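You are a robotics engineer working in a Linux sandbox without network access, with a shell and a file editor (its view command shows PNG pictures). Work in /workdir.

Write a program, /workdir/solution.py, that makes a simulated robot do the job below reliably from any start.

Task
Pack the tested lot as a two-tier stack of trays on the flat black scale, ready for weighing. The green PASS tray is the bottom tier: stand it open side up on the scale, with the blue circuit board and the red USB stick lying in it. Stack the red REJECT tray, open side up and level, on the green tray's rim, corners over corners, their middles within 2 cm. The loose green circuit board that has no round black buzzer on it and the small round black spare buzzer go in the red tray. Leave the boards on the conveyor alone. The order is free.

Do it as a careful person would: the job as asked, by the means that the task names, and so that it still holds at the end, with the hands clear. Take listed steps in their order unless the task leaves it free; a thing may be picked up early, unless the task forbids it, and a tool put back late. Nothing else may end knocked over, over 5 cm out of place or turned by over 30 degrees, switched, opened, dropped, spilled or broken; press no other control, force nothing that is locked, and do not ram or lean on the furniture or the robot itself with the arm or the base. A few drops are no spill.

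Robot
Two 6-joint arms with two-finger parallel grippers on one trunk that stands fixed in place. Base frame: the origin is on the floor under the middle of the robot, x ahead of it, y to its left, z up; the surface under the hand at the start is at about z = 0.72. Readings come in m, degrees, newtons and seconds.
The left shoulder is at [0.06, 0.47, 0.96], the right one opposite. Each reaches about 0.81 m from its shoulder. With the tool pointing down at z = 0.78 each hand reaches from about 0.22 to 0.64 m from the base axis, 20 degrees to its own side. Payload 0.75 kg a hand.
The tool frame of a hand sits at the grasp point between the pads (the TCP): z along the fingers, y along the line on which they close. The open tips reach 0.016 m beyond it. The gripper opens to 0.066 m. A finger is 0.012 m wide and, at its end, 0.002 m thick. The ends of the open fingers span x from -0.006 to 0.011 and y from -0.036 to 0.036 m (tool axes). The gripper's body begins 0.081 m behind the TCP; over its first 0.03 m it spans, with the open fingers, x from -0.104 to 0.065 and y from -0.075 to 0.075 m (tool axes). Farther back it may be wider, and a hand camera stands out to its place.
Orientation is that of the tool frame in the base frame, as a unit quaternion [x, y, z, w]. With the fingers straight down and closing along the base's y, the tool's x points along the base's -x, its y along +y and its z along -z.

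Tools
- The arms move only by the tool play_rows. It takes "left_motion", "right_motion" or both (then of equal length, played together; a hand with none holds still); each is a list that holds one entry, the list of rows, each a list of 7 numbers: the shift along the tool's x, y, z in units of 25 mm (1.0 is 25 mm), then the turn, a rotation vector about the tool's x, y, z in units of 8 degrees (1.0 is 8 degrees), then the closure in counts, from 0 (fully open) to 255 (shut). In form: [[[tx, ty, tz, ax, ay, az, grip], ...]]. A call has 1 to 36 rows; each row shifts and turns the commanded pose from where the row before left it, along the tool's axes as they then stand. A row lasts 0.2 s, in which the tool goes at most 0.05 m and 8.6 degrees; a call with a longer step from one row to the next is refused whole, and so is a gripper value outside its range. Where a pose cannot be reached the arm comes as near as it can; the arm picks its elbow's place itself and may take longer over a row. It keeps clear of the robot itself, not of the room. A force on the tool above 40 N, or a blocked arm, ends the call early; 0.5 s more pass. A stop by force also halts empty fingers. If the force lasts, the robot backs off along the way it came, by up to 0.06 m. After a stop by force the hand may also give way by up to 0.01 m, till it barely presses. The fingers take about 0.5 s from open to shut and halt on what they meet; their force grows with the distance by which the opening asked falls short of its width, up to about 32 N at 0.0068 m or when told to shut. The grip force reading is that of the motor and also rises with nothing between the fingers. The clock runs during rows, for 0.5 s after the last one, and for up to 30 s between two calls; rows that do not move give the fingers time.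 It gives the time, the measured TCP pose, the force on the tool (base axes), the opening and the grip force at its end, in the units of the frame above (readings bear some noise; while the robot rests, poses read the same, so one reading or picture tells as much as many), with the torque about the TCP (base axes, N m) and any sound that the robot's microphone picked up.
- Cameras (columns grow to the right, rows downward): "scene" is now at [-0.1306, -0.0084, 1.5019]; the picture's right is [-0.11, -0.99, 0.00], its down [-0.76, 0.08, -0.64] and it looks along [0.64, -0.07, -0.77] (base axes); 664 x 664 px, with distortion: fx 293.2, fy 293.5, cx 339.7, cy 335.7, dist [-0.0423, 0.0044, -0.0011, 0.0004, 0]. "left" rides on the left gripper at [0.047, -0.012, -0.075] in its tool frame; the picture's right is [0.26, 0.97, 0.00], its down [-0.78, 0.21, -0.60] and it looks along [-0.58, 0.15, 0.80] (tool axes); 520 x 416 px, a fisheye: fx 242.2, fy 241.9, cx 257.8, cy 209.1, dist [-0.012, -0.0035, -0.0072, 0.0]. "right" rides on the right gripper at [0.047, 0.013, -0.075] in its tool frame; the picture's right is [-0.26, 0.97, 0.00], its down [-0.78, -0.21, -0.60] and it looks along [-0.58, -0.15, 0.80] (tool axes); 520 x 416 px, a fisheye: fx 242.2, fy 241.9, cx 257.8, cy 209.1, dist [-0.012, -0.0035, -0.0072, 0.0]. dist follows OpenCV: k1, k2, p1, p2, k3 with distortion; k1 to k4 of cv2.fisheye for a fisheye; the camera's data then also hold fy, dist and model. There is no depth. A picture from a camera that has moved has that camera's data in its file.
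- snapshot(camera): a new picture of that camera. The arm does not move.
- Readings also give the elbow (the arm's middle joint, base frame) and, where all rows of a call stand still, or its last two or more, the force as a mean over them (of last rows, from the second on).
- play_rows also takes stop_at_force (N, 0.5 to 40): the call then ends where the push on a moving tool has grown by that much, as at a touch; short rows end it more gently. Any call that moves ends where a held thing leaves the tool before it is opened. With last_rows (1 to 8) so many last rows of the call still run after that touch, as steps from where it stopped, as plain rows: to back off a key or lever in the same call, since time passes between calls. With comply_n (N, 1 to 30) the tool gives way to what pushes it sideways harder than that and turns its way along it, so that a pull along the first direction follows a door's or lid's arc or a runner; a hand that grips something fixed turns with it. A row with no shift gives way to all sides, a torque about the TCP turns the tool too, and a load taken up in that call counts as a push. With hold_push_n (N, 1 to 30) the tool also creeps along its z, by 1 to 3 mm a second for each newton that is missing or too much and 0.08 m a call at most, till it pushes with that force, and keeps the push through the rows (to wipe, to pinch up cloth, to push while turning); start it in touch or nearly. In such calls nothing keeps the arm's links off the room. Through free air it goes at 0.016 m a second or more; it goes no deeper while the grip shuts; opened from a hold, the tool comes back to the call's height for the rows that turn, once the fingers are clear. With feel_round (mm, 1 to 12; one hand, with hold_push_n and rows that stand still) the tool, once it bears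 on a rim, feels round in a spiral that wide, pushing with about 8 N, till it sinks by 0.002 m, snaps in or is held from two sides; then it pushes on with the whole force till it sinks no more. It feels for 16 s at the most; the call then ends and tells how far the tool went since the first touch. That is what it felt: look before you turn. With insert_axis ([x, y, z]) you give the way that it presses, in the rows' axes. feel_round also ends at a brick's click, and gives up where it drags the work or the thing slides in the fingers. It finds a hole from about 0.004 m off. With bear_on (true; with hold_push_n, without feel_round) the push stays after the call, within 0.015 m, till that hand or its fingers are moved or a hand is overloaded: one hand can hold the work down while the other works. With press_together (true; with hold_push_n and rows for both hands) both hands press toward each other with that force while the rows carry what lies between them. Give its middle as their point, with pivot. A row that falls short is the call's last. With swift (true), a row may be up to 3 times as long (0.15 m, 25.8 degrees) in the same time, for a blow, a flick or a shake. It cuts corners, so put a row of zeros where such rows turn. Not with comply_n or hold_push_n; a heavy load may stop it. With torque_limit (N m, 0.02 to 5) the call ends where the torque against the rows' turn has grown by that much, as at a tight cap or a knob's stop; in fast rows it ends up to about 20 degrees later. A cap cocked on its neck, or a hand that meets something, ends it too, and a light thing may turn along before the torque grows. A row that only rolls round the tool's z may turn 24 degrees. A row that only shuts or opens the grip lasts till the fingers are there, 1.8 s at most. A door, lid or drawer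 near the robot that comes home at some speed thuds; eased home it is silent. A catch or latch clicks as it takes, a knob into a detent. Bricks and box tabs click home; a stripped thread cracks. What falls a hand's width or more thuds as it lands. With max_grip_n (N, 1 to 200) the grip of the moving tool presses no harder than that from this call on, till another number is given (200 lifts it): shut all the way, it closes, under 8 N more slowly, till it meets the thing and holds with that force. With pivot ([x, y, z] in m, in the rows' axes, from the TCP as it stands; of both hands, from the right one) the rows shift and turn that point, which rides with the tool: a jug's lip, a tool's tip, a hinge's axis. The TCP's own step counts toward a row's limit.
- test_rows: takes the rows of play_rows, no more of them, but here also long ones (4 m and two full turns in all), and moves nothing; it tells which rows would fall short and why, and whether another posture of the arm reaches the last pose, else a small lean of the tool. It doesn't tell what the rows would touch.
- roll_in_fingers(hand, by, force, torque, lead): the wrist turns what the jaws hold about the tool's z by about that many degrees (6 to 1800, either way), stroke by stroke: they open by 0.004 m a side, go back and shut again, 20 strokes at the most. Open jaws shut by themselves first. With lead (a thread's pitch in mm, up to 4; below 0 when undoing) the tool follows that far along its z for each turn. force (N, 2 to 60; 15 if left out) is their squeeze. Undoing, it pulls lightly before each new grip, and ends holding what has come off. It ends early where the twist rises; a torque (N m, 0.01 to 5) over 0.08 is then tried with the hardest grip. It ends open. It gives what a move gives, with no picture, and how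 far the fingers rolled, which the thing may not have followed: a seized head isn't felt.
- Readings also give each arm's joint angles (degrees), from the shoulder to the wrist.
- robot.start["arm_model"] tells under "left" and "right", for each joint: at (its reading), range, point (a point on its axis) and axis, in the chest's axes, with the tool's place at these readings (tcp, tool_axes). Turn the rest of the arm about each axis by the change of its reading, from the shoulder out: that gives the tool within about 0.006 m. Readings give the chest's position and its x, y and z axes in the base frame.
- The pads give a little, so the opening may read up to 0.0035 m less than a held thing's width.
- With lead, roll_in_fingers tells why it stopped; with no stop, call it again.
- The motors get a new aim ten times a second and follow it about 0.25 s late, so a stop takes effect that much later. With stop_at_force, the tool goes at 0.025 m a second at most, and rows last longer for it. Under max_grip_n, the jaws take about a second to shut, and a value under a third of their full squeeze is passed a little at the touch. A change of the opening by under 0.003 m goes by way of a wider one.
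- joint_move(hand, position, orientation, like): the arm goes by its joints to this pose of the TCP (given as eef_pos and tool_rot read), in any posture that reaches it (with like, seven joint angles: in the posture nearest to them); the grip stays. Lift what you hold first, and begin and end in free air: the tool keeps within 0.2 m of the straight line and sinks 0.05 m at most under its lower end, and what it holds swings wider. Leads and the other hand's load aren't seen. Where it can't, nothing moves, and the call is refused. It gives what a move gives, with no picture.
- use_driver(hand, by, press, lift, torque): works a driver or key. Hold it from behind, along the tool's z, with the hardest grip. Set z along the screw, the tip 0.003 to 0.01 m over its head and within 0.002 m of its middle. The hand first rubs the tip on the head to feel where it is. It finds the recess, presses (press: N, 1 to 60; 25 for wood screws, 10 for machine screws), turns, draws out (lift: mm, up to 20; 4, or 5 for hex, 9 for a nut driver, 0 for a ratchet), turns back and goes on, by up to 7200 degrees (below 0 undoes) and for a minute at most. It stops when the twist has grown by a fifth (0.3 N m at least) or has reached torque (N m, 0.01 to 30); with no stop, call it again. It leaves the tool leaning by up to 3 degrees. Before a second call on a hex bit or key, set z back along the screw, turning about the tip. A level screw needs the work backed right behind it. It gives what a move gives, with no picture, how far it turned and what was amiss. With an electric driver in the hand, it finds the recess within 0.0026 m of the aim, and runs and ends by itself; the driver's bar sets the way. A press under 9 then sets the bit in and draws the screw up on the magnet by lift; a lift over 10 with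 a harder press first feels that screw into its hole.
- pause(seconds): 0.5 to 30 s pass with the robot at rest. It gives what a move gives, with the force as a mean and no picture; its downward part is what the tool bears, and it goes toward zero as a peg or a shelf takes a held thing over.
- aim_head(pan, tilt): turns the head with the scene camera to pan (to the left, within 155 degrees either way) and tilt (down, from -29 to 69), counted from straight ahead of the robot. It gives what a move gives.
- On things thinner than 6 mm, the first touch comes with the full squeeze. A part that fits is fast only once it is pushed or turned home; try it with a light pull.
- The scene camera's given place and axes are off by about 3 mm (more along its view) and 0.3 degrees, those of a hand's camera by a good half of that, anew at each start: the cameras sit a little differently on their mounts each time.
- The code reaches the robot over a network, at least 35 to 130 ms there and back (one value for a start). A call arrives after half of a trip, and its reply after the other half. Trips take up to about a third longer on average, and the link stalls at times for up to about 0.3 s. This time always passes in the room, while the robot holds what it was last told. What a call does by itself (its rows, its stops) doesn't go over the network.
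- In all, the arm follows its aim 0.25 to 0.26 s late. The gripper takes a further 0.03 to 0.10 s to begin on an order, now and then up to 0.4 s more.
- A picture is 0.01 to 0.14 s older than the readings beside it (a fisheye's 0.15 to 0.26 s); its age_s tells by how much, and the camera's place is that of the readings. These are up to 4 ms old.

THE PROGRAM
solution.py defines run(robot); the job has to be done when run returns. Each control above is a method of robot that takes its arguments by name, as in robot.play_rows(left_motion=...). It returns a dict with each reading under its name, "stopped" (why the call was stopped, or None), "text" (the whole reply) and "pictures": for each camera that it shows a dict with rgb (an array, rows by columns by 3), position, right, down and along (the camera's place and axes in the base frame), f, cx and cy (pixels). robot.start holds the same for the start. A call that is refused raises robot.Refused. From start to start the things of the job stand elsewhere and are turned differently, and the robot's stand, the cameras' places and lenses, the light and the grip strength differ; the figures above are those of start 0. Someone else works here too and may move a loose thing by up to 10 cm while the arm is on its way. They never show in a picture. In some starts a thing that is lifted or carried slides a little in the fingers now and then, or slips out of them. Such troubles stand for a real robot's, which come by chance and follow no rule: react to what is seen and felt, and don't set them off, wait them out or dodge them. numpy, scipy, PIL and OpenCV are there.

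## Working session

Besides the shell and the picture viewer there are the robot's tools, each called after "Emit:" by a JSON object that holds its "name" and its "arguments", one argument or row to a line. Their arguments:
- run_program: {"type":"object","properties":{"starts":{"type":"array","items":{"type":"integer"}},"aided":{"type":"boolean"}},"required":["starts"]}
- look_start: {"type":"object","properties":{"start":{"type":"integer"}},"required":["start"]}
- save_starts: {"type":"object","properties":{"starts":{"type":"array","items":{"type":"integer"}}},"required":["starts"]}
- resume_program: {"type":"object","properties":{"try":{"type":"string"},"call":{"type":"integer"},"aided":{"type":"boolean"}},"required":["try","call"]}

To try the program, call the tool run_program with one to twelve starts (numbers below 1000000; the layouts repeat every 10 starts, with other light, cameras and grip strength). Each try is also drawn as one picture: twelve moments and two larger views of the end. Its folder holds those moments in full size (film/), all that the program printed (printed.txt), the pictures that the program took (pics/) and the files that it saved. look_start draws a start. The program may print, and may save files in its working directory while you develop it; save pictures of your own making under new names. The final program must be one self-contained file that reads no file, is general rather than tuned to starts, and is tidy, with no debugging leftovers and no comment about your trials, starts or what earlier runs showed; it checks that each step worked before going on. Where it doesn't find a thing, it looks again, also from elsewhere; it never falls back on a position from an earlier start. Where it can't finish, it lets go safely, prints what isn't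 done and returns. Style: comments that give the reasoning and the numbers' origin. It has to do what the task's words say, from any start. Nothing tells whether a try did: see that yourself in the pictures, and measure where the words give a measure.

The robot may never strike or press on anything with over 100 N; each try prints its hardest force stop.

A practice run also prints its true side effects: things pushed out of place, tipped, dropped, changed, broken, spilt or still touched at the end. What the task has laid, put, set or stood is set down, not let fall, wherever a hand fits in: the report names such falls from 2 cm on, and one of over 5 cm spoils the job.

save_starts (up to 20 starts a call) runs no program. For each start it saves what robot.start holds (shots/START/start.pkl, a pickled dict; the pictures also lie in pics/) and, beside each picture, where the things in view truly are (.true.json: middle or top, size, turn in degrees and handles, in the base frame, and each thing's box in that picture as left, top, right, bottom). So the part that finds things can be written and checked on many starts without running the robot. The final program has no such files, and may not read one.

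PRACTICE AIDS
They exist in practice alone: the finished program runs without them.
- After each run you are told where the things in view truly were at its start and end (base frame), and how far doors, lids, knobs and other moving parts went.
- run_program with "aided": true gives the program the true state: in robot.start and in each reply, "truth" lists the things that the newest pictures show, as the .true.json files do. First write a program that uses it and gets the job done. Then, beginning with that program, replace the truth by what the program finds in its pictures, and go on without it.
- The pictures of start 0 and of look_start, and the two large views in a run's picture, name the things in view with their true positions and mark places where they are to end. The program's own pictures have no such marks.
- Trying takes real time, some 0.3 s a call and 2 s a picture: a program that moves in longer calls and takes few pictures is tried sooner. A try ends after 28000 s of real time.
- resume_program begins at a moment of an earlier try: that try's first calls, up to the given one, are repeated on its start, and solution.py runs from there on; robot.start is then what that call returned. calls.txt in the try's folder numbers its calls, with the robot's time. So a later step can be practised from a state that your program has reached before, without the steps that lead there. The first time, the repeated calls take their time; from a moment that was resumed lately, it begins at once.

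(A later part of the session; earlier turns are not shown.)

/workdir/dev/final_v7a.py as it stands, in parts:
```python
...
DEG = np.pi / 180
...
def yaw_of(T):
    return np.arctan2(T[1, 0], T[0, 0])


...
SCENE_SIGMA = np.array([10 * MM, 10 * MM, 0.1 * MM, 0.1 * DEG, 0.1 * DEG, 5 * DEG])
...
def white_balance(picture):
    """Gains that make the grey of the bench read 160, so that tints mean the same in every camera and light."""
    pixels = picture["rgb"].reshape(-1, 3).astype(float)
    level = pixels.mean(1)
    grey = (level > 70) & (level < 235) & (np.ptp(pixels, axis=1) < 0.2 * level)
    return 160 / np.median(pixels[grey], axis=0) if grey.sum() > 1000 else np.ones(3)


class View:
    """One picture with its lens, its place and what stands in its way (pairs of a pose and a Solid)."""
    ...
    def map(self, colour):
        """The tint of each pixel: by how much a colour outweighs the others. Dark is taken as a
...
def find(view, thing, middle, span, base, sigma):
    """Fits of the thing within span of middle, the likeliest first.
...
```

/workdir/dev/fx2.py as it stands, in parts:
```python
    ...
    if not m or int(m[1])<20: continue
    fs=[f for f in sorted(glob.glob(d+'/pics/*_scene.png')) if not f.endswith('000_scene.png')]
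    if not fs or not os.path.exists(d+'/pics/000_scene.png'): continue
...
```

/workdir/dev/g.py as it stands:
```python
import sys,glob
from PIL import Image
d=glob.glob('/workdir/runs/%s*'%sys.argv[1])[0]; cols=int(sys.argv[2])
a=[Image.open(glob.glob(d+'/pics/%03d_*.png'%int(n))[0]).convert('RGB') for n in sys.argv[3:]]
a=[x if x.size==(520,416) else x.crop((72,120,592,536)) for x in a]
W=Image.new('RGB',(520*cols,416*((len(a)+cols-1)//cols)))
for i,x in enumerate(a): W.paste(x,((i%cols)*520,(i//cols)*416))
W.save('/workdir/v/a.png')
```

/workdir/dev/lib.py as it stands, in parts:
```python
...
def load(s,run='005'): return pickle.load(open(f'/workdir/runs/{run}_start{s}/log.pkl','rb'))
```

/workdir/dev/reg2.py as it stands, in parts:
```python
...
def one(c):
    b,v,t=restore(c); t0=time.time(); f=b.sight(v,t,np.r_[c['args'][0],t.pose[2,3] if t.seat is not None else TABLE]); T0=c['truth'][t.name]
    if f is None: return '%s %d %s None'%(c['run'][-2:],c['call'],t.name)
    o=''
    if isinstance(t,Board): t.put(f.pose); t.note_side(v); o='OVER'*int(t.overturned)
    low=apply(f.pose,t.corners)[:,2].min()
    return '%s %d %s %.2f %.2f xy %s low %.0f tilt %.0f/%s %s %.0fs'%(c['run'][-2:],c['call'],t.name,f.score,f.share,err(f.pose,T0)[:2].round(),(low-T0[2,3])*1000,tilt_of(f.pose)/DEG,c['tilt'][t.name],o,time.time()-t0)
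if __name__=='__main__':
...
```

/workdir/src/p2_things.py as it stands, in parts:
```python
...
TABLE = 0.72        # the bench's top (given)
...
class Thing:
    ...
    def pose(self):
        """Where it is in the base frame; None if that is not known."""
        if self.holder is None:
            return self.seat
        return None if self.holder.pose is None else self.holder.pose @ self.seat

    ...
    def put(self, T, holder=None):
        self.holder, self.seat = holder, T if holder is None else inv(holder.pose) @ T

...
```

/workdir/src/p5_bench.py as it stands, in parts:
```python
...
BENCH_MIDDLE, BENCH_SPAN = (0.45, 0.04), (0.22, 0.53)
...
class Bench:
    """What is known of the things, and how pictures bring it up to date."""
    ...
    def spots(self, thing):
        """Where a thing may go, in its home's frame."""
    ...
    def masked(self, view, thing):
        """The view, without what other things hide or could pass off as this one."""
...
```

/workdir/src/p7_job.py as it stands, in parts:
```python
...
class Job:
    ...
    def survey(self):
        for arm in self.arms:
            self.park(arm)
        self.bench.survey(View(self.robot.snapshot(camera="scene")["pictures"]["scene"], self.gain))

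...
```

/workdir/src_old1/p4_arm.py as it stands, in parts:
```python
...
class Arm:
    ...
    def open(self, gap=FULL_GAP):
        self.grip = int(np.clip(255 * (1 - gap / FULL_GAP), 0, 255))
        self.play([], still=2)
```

```bash
cd /workdir && cat src/p5_bench.py; cat dev/lib.py | head -5; cat mk.sh mkres.sh
```

```text
# ---------------------------------------------------------------- what stands where

# Boxes to keep out of. The robot's stand differs by 5 cm ahead and sideways, so each box is drawn
# where its fixture comes nearest. Parts may lie close to the rear ones, which are therefore shifted
# by as much as the conveyor's front is seen to stand from FRONT.
STAND_PLAY = 0.05
DECK = ((-0.2, -0.7, 0.0), (0.18, 0.7, 0.855))       # what the robot's shoulders stand on
FRAME = ((0.22, -0.62, 0.0), (0.75, -0.51, 1.11))    # the guard at the bench's right end
POST = ((0.63, -0.62, 0.0), (0.75, -0.51, 1.40))     # its far post
CONVEYOR = ((0.65, -0.55, 0.0), (0.72, 0.27, 0.815))
MACHINE = ((0.70, -0.55, 0.0), (1.00, 0.90, 0.93))   # the test station behind the conveyor
PANEL = ((0.52, 0.225, 0.0), (0.75, 0.80, 0.80))     # the controls, with their buttons
NEAR, REAR = (DECK, FRAME, POST), (CONVEYOR, MACHINE, PANEL)
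FRONT = np.array([0.652, -0.166, TABLE])
# The bench between these. The boards with a buzzer ride on the conveyor, which is left out of the
# search, so the green board that is found here is the loose one.
BENCH_MIDDLE, BENCH_SPAN = (0.45, 0.04), (0.22, 0.53)
# How far a hand's camera and the scene camera may disagree about a place. The scene camera is off
# by up to 10 mm on the bench, and a hand by up to 15 mm (measured). A tilt of the hand that has
# not been taken out adds as much again: 6 degrees (given) over the 0.25 m from which it looks.
LEVEL_ERROR, TILTED_ERROR = 25 * MM, 50 * MM


class Bench:
    """What is known of the things, and how pictures bring it up to date."""

    def __init__(self):
        self.front, self.rear = Front("conveyor's front", "blue", (740, 4, 95, 0, 95)), np.eye(4)
        self.scale = Scale("scale", "dark", (220, 170, 18, 0, 18))
        self.green = Tray("green tray", "green", (160, 120, 35, 0, 35))
        self.red = Tray("red tray", "red", (160, 120, 35, 0, 35))
        self.blue = Board("blue board", "blue", (94, 62, 12, 3.5, 5))
        self.board = Board("green board", "green", (94, 62, 12, 3.5, 5))
        # The stick's second shape is that on its narrow side, where it may land after a slip.
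        self.stick = Stick("USB stick", "red", (43.5, 18, 9, 2.5, 6.5), (43.5, 9, 18, 2.5, 15.5))
        self.buzzer = Buzzer("buzzer", "dark", (12.6, 12.6, 10, 0, 10))
        self.parts = [self.blue, self.board, self.stick, self.buzzer]
        # Large before small: each is found first, and then kept from passing for those after it.
        self.things = [self.scale, self.green, self.red] + self.parts
        # Where each thing goes. Of those that are ready, the first in this order is taken.
        self.homes = {self.buzzer: self.red, self.green: self.scale, self.stick: self.green,
                      self.blue: self.green, self.red: self.green, self.board: self.red}
        self.misses = []  # (thing, pose) where the scene camera saw a part and a hand did not get it

    def todo(self):
        return [thing for thing, home in self.homes.items() if thing.holder is not home]

    def ready(self, thing):
        """Whether its home is in place; the red tray, as a lid, also waits for what goes under it.
        Parts that lie where the stack is to be built are packed first, wherever their trays stand."""
        if self.green.holder is None and self.scale.pose is not None:
            loose = [t for t in self.parts if t.holder is None and t.pose is not None]
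            on_scale = [t for t in loose if any(self.scale.covers(c, -10 * MM) for c in apply(t.pose, t.corners))]
            if on_scale:
                return thing in on_scale
            # Up to 60 mm behind the scale, the stack would hide the buzzer and be in the hand's way.
            if thing is self.buzzer and thing in loose and self.scale.covers(thing.pose[:3, 3] - (60 * MM, 0, 0)):
                return True
        first = [self.homes[thing]] + [self.stick, self.blue] * (thing is self.red)
        return not set(first) & set(self.todo())

    def others(self, thing=None):
        """The things whose place is known, but for this one and what it holds."""
        return [t for t in self.things if t.pose is not None and (thing is None or thing not in (t, t.holder))]

    def room(self, thing):
        """What the hand that takes a thing must keep clear of."""
        return Room(self.rear, [t for t in self.others() if t is not thing])

    def lies_free(self, thing):
        """Whether nothing lies under a thing, or so near it that the hand's error could hide a touch."""
        under = apply(levelled(thing.pose, TABLE), np.vstack([thing.rim[0] * k for k in (0.3, 0.65, 1)]))
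        return self.room(thing).clearance(np.column_stack([under, np.full(len(under), LEVEL_ERROR)])) > 0

    def spots(self, thing):
        """Where a thing may go, in its home's frame."""
        home = self.homes[thing]
        if thing is self.green:
            # The pan's middle lies 18 mm beyond the scale's, away from the tare button. 12 mm is
            # well on the pan and spares the arms some reach.
            far = np.sign(home.pose[0, 0])
            return [flat(far * 12 * MM, 0, home.size[2], yaw) for yaw in (np.pi / 2, -np.pi / 2)]
        if thing is self.red:
            return [flat(0, 0, home.size[2], yaw) for yaw in (0, np.pi)]

        # A tray takes a board and a small part, each at its own end of the 154 x 114 mm floor.
        mate = next(t for t in self.parts if self.homes[t] is home and t is not thing)
        end = np.sign(mate.seat[0, 3]) if mate.holder is home else 0
        if isinstance(thing, Board):
            # As near the middle as 9 mm from its mate allows, and at least 7 mm from the wall.
            xs = (-23 * MM, 23 * MM)
            if end:
                near = (end * apply(mate.seat, mate.rim[0])[:, 0]).min()
                xs = [-end * np.clip(thing.size[0] / 2 + 9 * MM - near, 0, 23 * MM)]
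            return [flat(x, 0, WALL, yaw) for x in xs for yaw in (0, np.pi)]
        # The right end if both are free, as far from the wall as leaves the board its room.
        end = -end or -np.sign(home.pose[1, 0])
        x, turns = (44, (90, -90)) if thing is self.stick else (41, range(0, 360, 30))
        return [flat(end * x * MM, y * MM, WALL, yaw * DEG) for y in (0, -12, 12) for yaw in turns]

    def masked(self, view, thing):
        """The view, without what other things hide or could pass off as this one."""
        masked = copy.copy(view)
        masked.blockers = list(view.blockers)
        if isinstance(thing, (Stick, Buzzer)):
            # The panel has small red and black buttons.
            masked.blockers.append((self.rear, Solid(box(*PANEL), 15 * MM)))
        for other in self.others(thing):
            if other in self.parts and self.things.index(other) > self.things.index(thing):
                continue
            if other in self.parts or other.colour == thing.colour:
                # All of it, unless it is in the tier below the one that is looked into.
                if not (thing.holder is self.red and other.pose[2, 3] < self.red.pose[2, 3] - 10 * MM):
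                    masked.blockers.append((other.pose, Solid(other.corners, 4 * MM)))
            elif isinstance(other, Tray) and not (thing.aslant or other is thing.holder or thing is self.red):
                # Only its walls, and not for what may stand on them or is known to lie between them.
                masked.blockers += [(other.pose, Solid(box(*wall), 1 * MM)) for wall in other.blocks()]
        return masked

    def floor(self, thing, eye, point):
        """The height at which a thing stands that is seen from eye in the direction of point: in or
        on a tray, on the scale or on the bench. A part that seems less than 20 mm in on a top more
        likely lies beside it; a tray that seems 20 mm out is too wide to stand beside it."""
        for holder in (self.red, self.green, self.scale):
            if holder.pose is None or self.things.index(holder) >= self.things.index(thing):
                continue
            inside = isinstance(holder, Tray) and thing in self.parts
            z = holder.pose[2, 3] + (WALL if inside else holder.size[2])
            middle = eye + (point - eye) * (z + thing.outline_z.mean() - eye[2]) / (point[2] - eye[2])
            if holder.covers(middle, 0 if inside else -20 * MM if thing in self.parts else 20 * MM):
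                return z
        return TABLE

    def floor_under(self, thing, point):
        return self.floor(thing, point + (0, 0, 1), point)

    def floors(self, thing, point):
        """The heights at which a thing may have come to lie near a point; a large one also on a rim."""
        near = point + np.array(list(itertools.product((-0.09, 0, 0.09), (-0.09, 0, 0.09), [0])))
        rims = {tray.pose[2, 3] + tray.size[2] for tray in self.others(thing)
                if thing.aslant and isinstance(tray, Tray) and tray.covers(point, 0.06)}
        return rims | {self.floor_under(thing, p) for p in near}

    def spot(self, view, thing, middle, span, base, sigma):
        """The best fit of a thing in a view, on whatever it stands; None if there is none."""
        view = self.masked(view, thing)
        for fit in find(view, thing, middle, span, base, sigma):
            point = apply(fit.pose, (0, 0, thing.outline_z.mean()))
            z = self.floor(thing, view.place[:3, 3], point)
            if abs(z - base) > 10 * MM and not thing.aslant:
                fit = (find(view, thing, point[:2], (0.06, 0.06), z, sigma) + [fit])[0]
            # What the scene camera sees where a hand has twice got nothing is something else.
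            if sigma is HAND_SIGMA or sum(t is thing and apart(T, fit.pose) < 15 * MM for t, T in self.misses) < 2:
                return fit
        return None

    def refit(self, view, thing, guess, sigma=HAND_SIGMA, least=0.6):
        """The thing's pose close to a guess, from a view that may show only a part of it; of a
        tray, the share least of what shows has to fit. The guess itself if too little is in view
        to tell; None if the thing is not there."""
        view, tray, enough = self.masked(view, thing), isinstance(thing, Tray), min(len(thing.rim[0]) / 4, 15)
        fit = fit_outline(view, thing, guess if tray else search_near(view, thing, guess, 10 * MM)[1], sigma)
        if fit.shown < enough:
            return guess
        # A label's edge can pass for a wall's, and two walls fit at any height. So unless all of a tray
        # fits, it is sought as far round, up and down as a hand may be off. Its colour decides, or,
        # where too little of that is in view to count, the nearness to the guess.
        if tray and fit.share < 0.95:
            starts = [raised(guess, dz) for dz in np.arange(-30, 31, 10) * MM if abs(dz) < 6 * sigma[2]]
            others = [fit_outline(view, thing, search_near(view, thing, T, TILTED_ERROR)[1], sigma) for T in starts]
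            fit = max([fit] + [other for other in others if other.share > 0.8 and other.count >= enough],
                      key=lambda fit: max(search_near(view, thing, fit.pose, 0, [0])[0], thing.faint) * fit.share ** 2
                      / (1 + np.sum(((fit.pose - guess)[:3, 3] / TILTED_ERROR) ** 2)))
        return fit.pose if fit.share > (least if tray else thing.least) else None

    def stands(self, view):
        """Whether the scene camera shows the stack where a hand left it; its place is noted anew.
        Only a strip of the green tray shows; 16 mm leaves that some error within the task's 20 mm."""
        green, red = self.green, self.red
        T = self.refit(view, red, red.pose, SCENE_SIGMA)
        if T is None or apart(T, red.pose) > TILTED_ERROR:
            return False
        view, below = copy.copy(view), levelled(T @ inv(red.seat), green.pose[2, 3])
        view.blockers = view.blockers + [(T, Solid(red.corners))]
        if apart(T, search_near(view, green, below, 40 * MM, [0])[1]) > 16 * MM:
            return False
        green.put(below, green.holder)
        return True

    def survey(self, view):
        """Find the scale, the trays and all that is not yet packed in the scene camera's view.
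        What is astray is left to the hands' cameras, which can tell a slant."""
        middle, span = FRONT[:2] + STAND_PLAY / 2, np.full(2, 2 * STAND_PLAY)
        score, T = search(view, self.front, middle, span, TABLE, self.front.cell, [90 * DEG])[0]
        if score > self.front.faint:
            self.rear = pose(T[:3, 3] - FRONT)
        # The fixtures are masked where they are farthest, so as to hide nothing on the bench.
        view.blockers = [(pose((STAND_PLAY, STAND_PLAY * (fixture is PANEL), 0)), Solid(box(*fixture)))
                         for fixture in REAR]
        scale, green, red = self.scale, self.green, self.red
        if red.holder is green and not self.stands(view):
            red.lose()
        covered = red.holder is green or (red.astray and green.pose is not None and green.covers(red.pose[:3, 3], 0.08))
        for thing in self.things:
            if thing in self.parts:
                hidden = thing.holder is not None
            else:
                hidden = covered or (thing is scale and green.astray)
            if hidden or thing.astray:
                continue
            fit = self.spot(view, thing, BENCH_MIDDLE, BENCH_SPAN, TABLE, SCENE_SIGMA)
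            # A tray on the scale hides its far edge, and a fit may then slide by 20 mm along the
            # rest. So the scale keeps its place, unless it shows well somewhere else.
            if thing is scale and scale.pose is not None and fit is not None and (
                    apart(fit.pose, scale.pose) < 30 * MM or fit.score < 2 * scale.faint):
                continue
            if fit is not None:
                thing.put(thing.turned_like(levelled(fit.pose), thing.pose), thing.holder)
            elif thing.pose is not None and thing in self.parts:
                thing.lose()
        if scale.pose is None or green.pose is None or green.astray or (covered and green.holder is scale):
            return
        # Within these bounds the green tray rests firmly on the pan, clear of the tare button.
        off = minus(green.pose, scale.pose @ self.spots(green)[0])
        square = np.linalg.norm(off[:3]) < 12 * MM and abs(wrap(off[5], np.pi)) < 8 * DEG
        green.put(green.pose, scale if square else None)

    def sight(self, view, thing, middle):
        """The best fit of a thing round a point in a hand's view; None if there is none.
        Someone may have moved it by 10 cm (given), and the hand's error comes on top of that."""
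        lost = thing.astray or thing.pose is None
        shapes, bases = (thing.shapes, self.floors(thing, middle)) if lost else ([thing.shape], [middle[2]])
        best, lies = None, thing.shape
        for shape, base in itertools.product(shapes, bases):
            thing.take_shape(shape)
            fit = self.spot(view, thing, middle[:2], (0.13, 0.13), base, HAND_SIGMA)
            if fit is not None and (best is None or fit.score > best.score):
                best, lies = fit, shape
        thing.take_shape(lies)
        return best

    def see(self, arm, thing, view):
        """Look for a thing round where it should be, and tell whether it is there.
        A clear view of a tray corrects the hand's pose; any other view corrects the thing's."""
        before = thing.pose
        fit = self.sight(view, thing, before[:3, 3])
        if fit is None:
            return False
        T = thing.turned_like(fit.pose, before)
        # An uncorrected hand may be off by 6 degrees and more (given), a corrected one by about 2.
        level = tilt_of(T) < (4 if thing.aslant else 9) * DEG
        sure = fit.share > 0.85 and fit.spread[3:5].max() < 2 * DEG
        if isinstance(thing, Tray) and level and sure and not thing.astray:
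            # The tray is level, so the tilt that shows is the camera's and is taken out about the camera.
            eye = view.place[:3, 3]
            known = pose(eye, levelled(T)[:3, :3] @ T[:3, :3].T) @ pose(-eye) @ T
            known = levelled(known, self.floor(thing, eye, apply(known, (0, 0, thing.outline_z.mean()))))
            # As far as the hand's own error can explain the rest, the tray is where the scene
            # camera saw it. Beyond that it has been moved, and only its height and level are known.
            if apart(known, before) < LEVEL_ERROR and abs(minus(known, before)[5]) < 9 * DEG:
                known = levelled(before, known[2, 3])
            arm.correct(T, known)
            view.place, T = arm.hand @ arm.mount, known
        elif level:
            T = levelled(T)
        thing.put(T, thing.holder)
        if (thing.astray or thing.fallen) and isinstance(thing, Board):
            thing.note_side(view)
        return True

    def lies_in(self, arm, thing, view):
        """Whether the view shows a part down in its tray, with every corner between the walls and
        under the rim; it is noted either way. One that is already packed may also be out of sight."""
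        home, packed = self.homes[thing], thing.holder is not None
        thing.put(thing.pose, home)
        if self.see(arm, thing, view):
            corners = apply(thing.seat, thing.corners)
            inside = (np.abs(corners) < home.size * (0.5, 0.5, 1) + (4 * MM, 4 * MM, 0)).all()
        else:
            inside = packed and self.masked(view, thing).shows(apply(thing.pose, thing.corners)).mean() < 0.6
        if inside:
            thing.seat, thing.astray = levelled(thing.seat, WALL), False
        else:
            thing.lose()
        return inside
import glob,pickle,json,os,sys
for f in sorted(glob.glob('/workdir/src/p*.py')): exec(compile(open(f).read(),f,'exec'))
np.set_printoptions(precision=1,suppress=True,linewidth=190)
def readT(r,side): return pose(r[side+'_eef_pos'],Rotation.from_quat(r[side+'_tool_rot']).as_matrix())
def true_pose(t):
#!/bin/sh
cd /workdir
case "$1" in dev) cat src/p*.py dev/h.py > solution.py;; drop) cat src/p*.py dev/h.py dev/drop.py > solution.py;; *) cat src/p*.py > solution.py;; esac; python3 -m py_compile solution.py
#!/bin/sh
# ./mkres.sh START "packed..." "fallen..."
cd /workdir; (cat src/p*.py dev/h.py dev/resume.py; echo "_START=$1; _PACKED='$2'.split(); _FALLEN='$3'.split(); _UNTIL='$4'") > solution.py; python3 -m py_compile solution.py
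```

```bash
cd /workdir/dev && python3 g.py 071_start118000 3 232 237 242 245 251 254; cat ../runs/071_start118000/pics/237_right.json; cat lib.py; sed -n 1,400p ../src/p2_things.py
```

```text
{"position": [0.3704, -0.1368, 0.9354], "right": [-0.3211, -0.9458, -0.0493], "down": [-0.8546, 0.2669, 0.4454], "along": [-0.408, 0.1851, -0.894], "f": 242.2, "cx": 257.8, "cy": 209.1, "fy": 241.9, "dist": [-0.012, -0.0035, -0.0072, 0.0], "model": "fisheye", "age_s": 0.252}import glob,pickle,json,os,sys
for f in sorted(glob.glob('/workdir/src/p*.py')): exec(compile(open(f).read(),f,'exec'))
np.set_printoptions(precision=1,suppress=True,linewidth=190)
def readT(r,side): return pose(r[side+'_eef_pos'],Rotation.from_quat(r[side+'_tool_rot']).as_matrix())
def true_pose(t):
    yaw=t['yaw']+(90 if t['size'][1]>t['size'][0] else 0)
    return flat(t['centre'][0],t['centre'][1],t['foot_top_z'][0],yaw*DEG)
def truths(i):
    d={}
    for c in ['scene','left','right']:
        for t in json.load(open(f'/workdir/shots/{i}/pics/000_{c}.true.json'))['things']:
            if 'size' in t and 'centre' in t: d[t['name']]=t
    return d
def mmdeg(d): return np.r_[d[:3]*1000,d[3:]/DEG]
def draw(view,fits,fx=2):
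    im=cv2.resize(view.lens['rgb'][...,::-1].copy(),None,fx=fx,fy=fx,interpolation=cv2.INTER_CUBIC)
    for f in fits:
        if f.pose is None: continue
        p,found,good,r=getattr(f,'debug',([],[],[],0))
        for a,b,g in zip(view.project(apply(f.pose,p)),found,good):
            cv2.circle(im,tuple(np.round((a+.5)*fx-.5).astype(int)),1,(0,255,255) if g else (255,0,255),-1)
    return im
def ray(view,uv):
    from scipy.optimize import least_squares
    f=lambda a: view.project(apply(view.place,[[a[0],a[1],1.0]]))[0]-uv
    a=least_squares(f,[0,0.]).x; d=view.place[:3,:3]@np.r_[a,1]; return view.place[:3,3],d/np.linalg.norm(d)
def hit(view,uv,axis,val):
    o,d=ray(view,np.array(uv,float)); return o+d*(val-o[axis])/d[axis]
def load(s,run='005'): return pickle.load(open(f'/workdir/runs/{run}_start{s}/log.pkl','rb'))


# ---------------------------------------------------------------- things

TABLE = 0.72        # the bench's top (given)
WALL = 3 * MM       # a tray's walls and floor
FULL_GAP = 66 * MM  # the open gripper (given)
FULL_SQUEEZE = 200  # newtons; this value lifts any limit on the grip (given)
# With the fingers straight down an arm ends short of the scale. Each step of lean gains 24 mm,
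# as the wrist lies 0.2 m behind the fingers.
LEANS = np.array([0, 7, -7, 14, -14, 21, -21, 28, -28, 35, -35, 42]) * DEG


def down(yaw=0.0, lean=0.0, roll=0.0):
    """Tool axes with the fingers down. The tool's x (the camera's side) points to yaw; a positive
    lean tips the hand over to that side, a positive roll to the right of it."""
    return turn(z=yaw) @ turn(x=roll) @ turn(y=lean) @ np.diag([1.0, -1.0, -1.0])


def pinch(point, yaw, lean, roll=0.0):
    """The hand's pose when the lowest corner of its finger tips is level with point. The tips lie
    16 mm beyond the TCP and are 12 mm wide (given); their middle is at x = 3 mm (see FINGER_TIP)."""
    tips = pose(np.add(point, (0, 0, 6 * MM * abs(np.sin(lean)))), down(yaw, lean, roll))
    return tips @ pose((-3 * MM, 0, -16 * MM))


class Thing:
    """A thing of the job. Its frame: middle of the underside, x along its length, z up.

    A shape is its length, width and height in mm, and the two heights at which its near and far
    edges show. Its seat is its pose on its holder (the scale or a tray), or in the base frame if
    it has none; so what is packed goes along with its tray. A thing is astray from when it has
    left the fingers unplanned till it is known to lie well again. If it slipped out of them, it
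    also counts as fallen till a hand has set it down.

    What can be carried also has grips (hand poses in its frame), openings (gaps to come down with,
    the preferred one first), a squeeze, and a thickness (the gaps that can be read while it is held).
    """

    corner = 2 * MM  # the rounded part of a corner, left out of the outline
    pitch = 2 * MM   # between the points of the outline
    cell = 1.5 * MM  # grid of the search, a small part of the thing's width
    ring = 4 * MM    # width of the ring round it, in which its colour should not show
    band = np.inf    # how far in from the outline its colour should show
    slack = 3 * MM   # how far an edge may lie from where the search put it; less than to the next edge
    fussy = 0.5      # how much an uneven ring counts against a place
    bare = 0.4       # the share of the ring that has to be in view for a full score
    faint = 0.15     # the least score that counts as seen; a clear view scores 0.5 to 1
    least = 0.45     # the least share of the visible outline that has to lie on edges
    parts = ()       # raised parts of another colour
    sag = 0.0        # how much lower than a light part it may hang in the fingers
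    squeeze = FULL_SQUEEZE

    def __init__(self, name, colour, *shapes):
        self.name, self.colour, self.shapes = name, colour, shapes
        self.holder, self.seat, self.astray, self.fallen = None, None, False, False
        self.take_shape(shapes[0])

    def take_shape(self, shape):
        self.shape = shape
        self.size, self.outline_z = np.array(shape[:3]) * MM, np.array(shape[3:]) * MM
        self.corners = box(self.size * [-.5, -.5, 0], self.size * [.5, .5, 1])
        self.rim = self.edge()

    @property
    def pose(self):
        """Where it is in the base frame; None if that is not known."""
        if self.holder is None:
            return self.seat
        return None if self.holder.pose is None else self.holder.pose @ self.seat

    @property
    def aslant(self):
        """Whether it may lean on others; the small things are too short to bridge anything."""
        return self.astray and self.size[0] > 60 * MM

    def put(self, T, holder=None):
        self.holder, self.seat = holder, T if holder is None else inv(holder.pose) @ T

    def lose(self, T=None):
        """Note that it lies somewhere near its last pose, or near T, perhaps on a slant."""
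        self.put(self.pose if T is None else T)
        self.astray = True

    def turned_like(self, T, like):
        """An outline does not tell the ends apart: T or T turned end for end, whichever is nearer to like."""
        return T if like is None or T[:3, 0] @ like[:3, 0] >= 0 else T @ flat(0, 0, 0, np.pi)

    def trust(self, fit):
        """What a patch of its colour is worth, by the share of the outline that lies on edges."""
        return fit.share ** 1.5

    def blocks(self):
        """Boxes (low and high corner) that a hand must keep out of."""
        return [(self.corners[0], self.corners[-1])]

    def covers(self, point, margin=0.0):
        return (np.abs(apply(inv(self.pose), point)[:2]) < self.size[:2] / 2 + margin).all()

    def edge(self):
        """Points round its underside, with their outward normals."""
        half = self.size[:2] / 2
        points, normals = [], []
        for axis, sign in itertools.product((0, 1), (-1, 1)):
            n, t = np.eye(3)[axis] * sign, np.eye(3)[1 - axis]
            span = half[1 - axis] - self.corner
            for s in np.linspace(-span, span, int(2 * span / self.pitch) + 2):
                points.append(n * half[axis] + t * s)
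                normals.append(n)
        return np.array(points), np.array(normals)

    def outline(self, eye):
        """Points on the silhouette seen from eye: the foot of the sides that face it, the top of the others."""
        points, normals = self.rim[0].copy(), self.rim[1]
        points[:, 2] = np.where(((eye - points) * normals).sum(1) > 0, *self.outline_z)
        return points, normals

    def stencil(self, yaw, eye, cell, ring):
        """Masks of the silhouette and of a ring round it, as seen on the plane at half its height.
        The blurred strip along the outline belongs to neither."""
        n = int((np.linalg.norm(self.size) * 0.7 + 2 * ring) / cell)

        def drawn(points):
            rays = points @ turn(z=yaw).T - eye
            on_plane = eye[:2] + rays[:, :2] * (self.outline_z.mean() - eye[2]) / rays[:, 2:]
            hull = cv2.convexHull(np.int32(np.round((on_plane[:, ::-1] / cell + n) * 16)))
            return cv2.fillConvexPoly(np.zeros((2 * n + 1, 2 * n + 1), np.uint8), hull, 1, shift=4)

        inside = drawn(np.vstack([self.rim[0] + (0, 0, z) for z in self.outline_z]))
        distance = cv2.distanceTransform(1 - inside, cv2.DIST_L2, 5) * cell
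        around = (distance > ring / 2) & (distance < ring * 1.5)
        depth = (cv2.distanceTransform(inside, cv2.DIST_L2, 5) - 0.5) * cell
        inside &= (depth > ring / 6) & (depth < self.band)
        for part in self.parts:
            inside &= 1 - drawn(part.corners)
        return np.float32(inside), np.float32(around)


class Front(Thing):
    """The conveyor's blue front, a landmark. More blue stands behind it, so its ring is uneven."""

    cell, fussy, faint = 4 * MM, 0.0, 0.3


class Scale(Thing):
    """Only its border counts, since a tray may cover the rest. Shadows and fixtures are dark
    too, so its outline weighs more than its colour."""

    corner, pitch = 22 * MM, 6 * MM
    cell, ring = 4 * MM, 8 * MM
    slack, band = 12 * MM, 17 * MM
    faint = 0.05

    def trust(self, fit):
        """It is read from the robot's side. A sheen can hide its near end, so that the rest looks
        like a scale that stands crosswise; only a clear view is believed in that."""
        return fit.share ** 3 * (1 if abs(wrap(yaw_of(fit.pose), np.pi)) < 45 * DEG else 0.2)


class Tray(Thing):
    """Too wide for the gripper, so it is pinched by a wall."""

    corner, pitch = 7 * MM, 5 * MM
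    cell, ring = 3 * MM, 8 * MM
    slack, band = 15 * MM, 20 * MM
    # The opening leaves 15 mm either side of the wall. The pads give, so a wall reads about 2 mm.
    openings, thickness = (34 * MM,), (0.5 * MM, 6 * MM)
    sag = 14 * MM  # it draws the arm down, and tips by degrees about the wall that is held

    def blocks(self):
        low, high = self.corners[0], self.corners[-1]
        return [wall for axis in np.eye(3, dtype=bool)[:2] for wall in
                ((low, np.where(axis, low + WALL, high)), (np.where(axis, high - WALL, low), high))]

    def grips(self):
        """At the middle of a wall, where the weight does not twist it in the pads, with 22 mm of
        wall between them and the tips 10 mm over the floor."""
        for side in range(4):
            out = side * np.pi / 2
            middle = turn(z=out)[:, 0] * (self.size[side % 2] - WALL) / 2 + (0, 0, 13 * MM)
            for camera, lean in itertools.product((-1, 1), LEANS):
                yield pinch(middle, out + camera * np.pi / 2, lean)


class Board(Thing):
    """Its top is 5 mm high and carries two connector rows, 6 mm wide, 25 mm either side of its
    middle. Its whole width leaves the open fingers only 2 mm a side, so it is pinched by a row,
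    unless it lies on its face."""

    corner, pitch = 2 * MM, 3 * MM
    cell, ring = 2 * MM, 4 * MM
    slack, faint = 4 * MM, 0.08
    parts = [Solid(box((-38 * MM, s * 22 * MM, 5 * MM), (38 * MM, s * 28 * MM, 12 * MM))) for s in (-1, 1)]
    overturned = False

    @property
    def openings(self):
        return (FULL_GAP,) if self.overturned else (24 * MM,)

    @property
    def thickness(self):
        return (50 * MM, 63 * MM) if self.overturned else (2.5 * MM, 10 * MM)

    def grips(self):
        """Within 10 mm of a row's middle, as other parts stand near its ends; a hand that leans for
        reach takes its own side of that. The 3 degrees of roll let the inner finger land on the
        board first, so that the outer one closes over the board's edge and not against it."""
        for row, yaw, lean in itertools.product((-1, 1), (0, np.pi), LEANS):
            along = np.cos(yaw) * np.clip(lean / (15 * DEG), -1, 1) * 10 * MM
            if self.overturned:
                yield pinch((0, row * 1 * MM, 0), yaw, lean)
            else:
                yield pinch((along, row * 25 * MM, 5 * MM), yaw, lean, row * np.cos(yaw) * 3 * DEG)

    def note_side(self, view):
        """On the underside the board's own colour shows where the black connectors would."""
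        rows = apply(self.pose, np.array([(x, y, 11) for x in np.linspace(-34, 34, 30) for y in (-25, 25)]) * MM)
        seen = view.shows(rows)
        tint = view.sample(view.map(self.colour), view.project(rows)[None])[0]
        self.overturned = seen.sum() > 10 and np.median(tint[seen]) > 15


class Stick(Thing):
    """Its frame is that of its red body, which is gripped across its width."""

    openings, thickness = (36 * MM, 28 * MM), (6 * MM, 21 * MM)

    def blocks(self):
        """The bare plug stands out by up to 14 mm, at either end for all the outline tells."""
        return [(self.corners[0] - (14 * MM, 0, 0), self.corners[-1] + (14 * MM, 0, 0))]

    def grips(self):
        """A rolled hand gets in beside a wall; it is raised by what its lower finger sinks."""
        for yaw, lean, roll in itertools.product((0, np.pi), LEANS, (0, 12 * DEG, -12 * DEG)):
            yield pinch((0, 0, 14 * MM * abs(roll)), yaw, lean, roll)


class Buzzer(Thing):
    """A dark dot of a few pixels, like any screw or hole; what sets it apart is the bare bench all round."""

    cell, ring = 1 * MM, 4 * MM
    fussy, bare, faint, least = 2.0, 0.8, 0.12, 0.52
    openings, thickness = (30 * MM, 22 * MM), (7 * MM, 15 * MM)
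    squeeze = 6  # newtons, ample for its few grams; a hard squeeze could shoot so round a thing out of the pads

    def grips(self):
        """Leaning tips are set back, so that the pads' middles cross it at half its height."""
        for yaw, lean in itertools.product(np.arange(0, 360, 30) * DEG, LEANS):
            yield pinch(turn(z=yaw)[:, 0] * -3 * MM * np.sin(lean), yaw, lean)

    def trust(self, fit):
        return 0.5 + 0.5 * fit.share

    def turned_like(self, T, like):
        return T if like is None else pose(T[:3, 3], like[:3, :3])

    def edge(self):
        angles = np.arange(0, 360, 15) * DEG
        normals = np.column_stack([np.cos(angles), np.sin(angles), 0 * angles])
        return normals * self.size[0] / 2, normals
```

View /workdir/v/a.png

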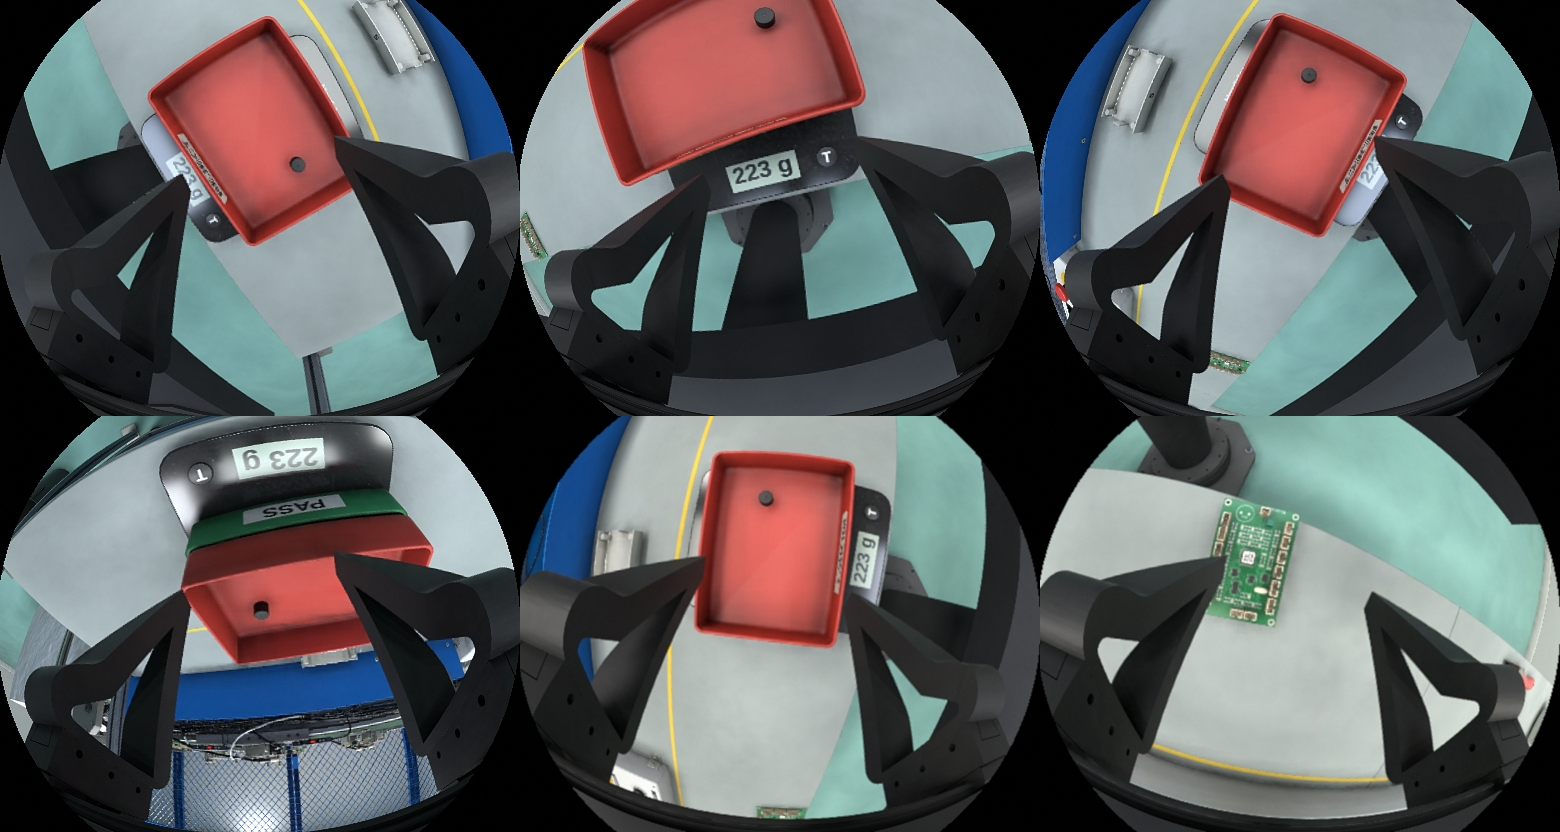

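```bash
cd /workdir/dev && cat > x1.py <<'E'
from lib import *
def pic(f):
    j=json.load(open(f[:-4]+'.json')); j=dict(j.get('camera',j)); j['rgb']=cv2.imread(f)[...,::-1].copy(); return j
d='/workdir/runs/071_start118000/pics/'
gain=white_balance(pic(d+'000_scene.png'))
b=Bench()
def show(tag):
    print(tag,' | '.join('%s %s %.0f'%(t.name,np.round(t.pose[:3,3]*1000),yaw_of(t.pose)/DEG) for t in (b.green,b.red,b.board) if t.pose is not None))
fs=sorted(glob.glob(d+'*scene.png'))[1:]
for f in fs:
    n=int(os.path.basename(f)[:3])
    if n==48: b.green.put(b.scale.pose@b.spots(b.green)[0])
    if n==91: b.stick.put(b.green.pose@b.spots(b.stick)[0],b.green)
    if n==134: b.blue.put(b.green.pose@b.spots(b.blue)[0],b.green)
    if n==176: b.red.put(b.green.pose@b.spots(b.red)[0],b.green)
    if n==230: b.buzzer.put(b.red.pose@b.spots(b.buzzer)[0],b.red)
    v=View(pic(f),gain); b.survey(v); show(n)
    for fit in find(b.masked(v,b.board),b.board,BENCH_MIDDLE,BENCH_SPAN,TABLE,SCENE_SIGMA):
        print('     ',np.round(fit.pose[:3,3]*1000),round(yaw_of(fit.pose)/DEG),'score %.3f share %.2f shown %d'%(fit.score,fit.share,fit.shown))
E
ls ../runs/071_start118000/pics/*scene.png | awk -F/ '{print $NF}' | tr '\n' ' '; python3 x1.py
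```

```text
000_scene.png 007_scene.png 048_scene.png 091_scene.png 134_scene.png 176_scene.png 230_scene.png 240_scene.png 249_scene.png 285_scene.png 7 green tray [383. 101. 720.] 90 | red tray [ 379. -408.  720.] 90 | green board [485.  15. 720.] 179
      [485.  15. 720.] 178 score 0.163 share 0.63 shown 83
      [485.  15. 720.] 179 score 0.162 share 0.63 shown 83
48 green tray [419. -96. 738.] 94 | red tray [ 379. -408.  720.] 89 | green board [ 356. -100.  738.] -180
      [ 367. -104.  720.] -2 score 0.312 share 0.82 shown 49
      [ 367. -104.  720.] 178 score 0.295 share 0.82 shown 49
91 green tray [419. -95. 738.] 94 | red tray [ 379. -408.  720.] 90 | green board [ 357. -100.  738.] 179
      [ 367. -102.  720.] 180 score 0.278 share 0.80 shown 50
134 green tray [420. -95. 738.] 94 | red tray [ 379. -408.  720.] 90 | green board [ 356. -102.  738.] 178
      [ 367. -105.  720.] -3 score 0.330 share 0.82 shown 50
      [ 367. -104.  720.] 178 score 0.308 share 0.82 shown 50
176 green tray [420. -93. 738.] 93 | red tray [420. -93. 773.] 93 | green board [ 356. -100.  738.] 180
      [ 367. -101.  720.] 0 score 0.263 share 0.80 shown 50
      [ 366. -104.  720.] 178 score 0.234 share 0.78 shown 51
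      [336. 362. 720.] 7 score 0.234 share 0.82 shown 79
230 green tray [421. -93. 738.] 94 | red tray [421. -93. 773.] 94 | green board [ 356. -100.  738.] 179
      [ 367. -104.  720.] -3 score 0.250 share 0.78 shown 51
      [ 367. -103.  720.] 179 score 0.231 share 0.78 shown 51
240 green tray [421. -93. 738.] 94 | red tray [421. -93. 773.] 94 | green board [ 356. -100.  738.] 180
      [ 366. -104.  720.] -2 score 0.259 share 0.80 shown 51
      [ 366. -104.  720.] 178 score 0.238 share 0.80 shown 51
      [336. 362. 720.] 7 score 0.229 share 0.80 shown 79
249 green tray [421. -93. 738.] 94 | red tray [421. -93. 773.] 94 | green board [ 356. -101.  738.] 178
      [ 366. -104.  720.] -2 score 0.275 share 0.82 shown 51
      [ 366. -103.  720.] 179 score 0.251 share 0.82 shown 51
      [336. 362. 720.] 7 score 0.240 share 0.84 shown 79
285 green tray [421. -93. 738.] 94 | red tray [421. -93. 773.] 94 | green board [ 356. -100.  738.] 179
      [ 367. -104.  720.] -3 score 0.243 share 0.78 shown 51
      [ 367. -103.  720.] 179 score 0.222 share 0.78 shown 51
```

```bash
cd /workdir/dev && cat > x2.py <<'E'
from lib import *
def pic(f):
    j=json.load(open(f[:-4]+'.json')); j=dict(j.get('camera',j)); j['rgb']=cv2.imread(f)[...,::-1].copy(); return j
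o=[]
for d in ('/workdir/runs/071_start118000/pics/','/workdir/runs/070_start107000/pics/'):
    gain=white_balance(pic(d+'000_scene.png')); print(gain)
    for f in sorted(glob.glob(d+'*scene.png'))[1:6:4]:
        v=View(pic(f),gain)
        g=np.clip((v.map('green')-6)/16,0,1)*255
        s=np.s_[250:420,130:490]
        print(np.median(v.rgb[330:370,230:260].reshape(-1,3),0))
        o.append(np.hstack([np.clip(v.rgb[s][...,::-1],0,255),np.repeat(g[s][...,None],3,2)]).astype(np.uint8))
cv2.imwrite('/workdir/v/a.png',cv2.resize(np.vstack(o),None,fx=2,fy=2,interpolation=cv2.INTER_CUBIC))
E
python3 x2.py
```

```text
[1.8 1.8 1.7]
[323.7 342.1 325.2]
[323.7 340.2 325.2]
[1.5 1.4 1.4]
[253.9 265.7 263.4]
[256.9 267.1 266.2]
```

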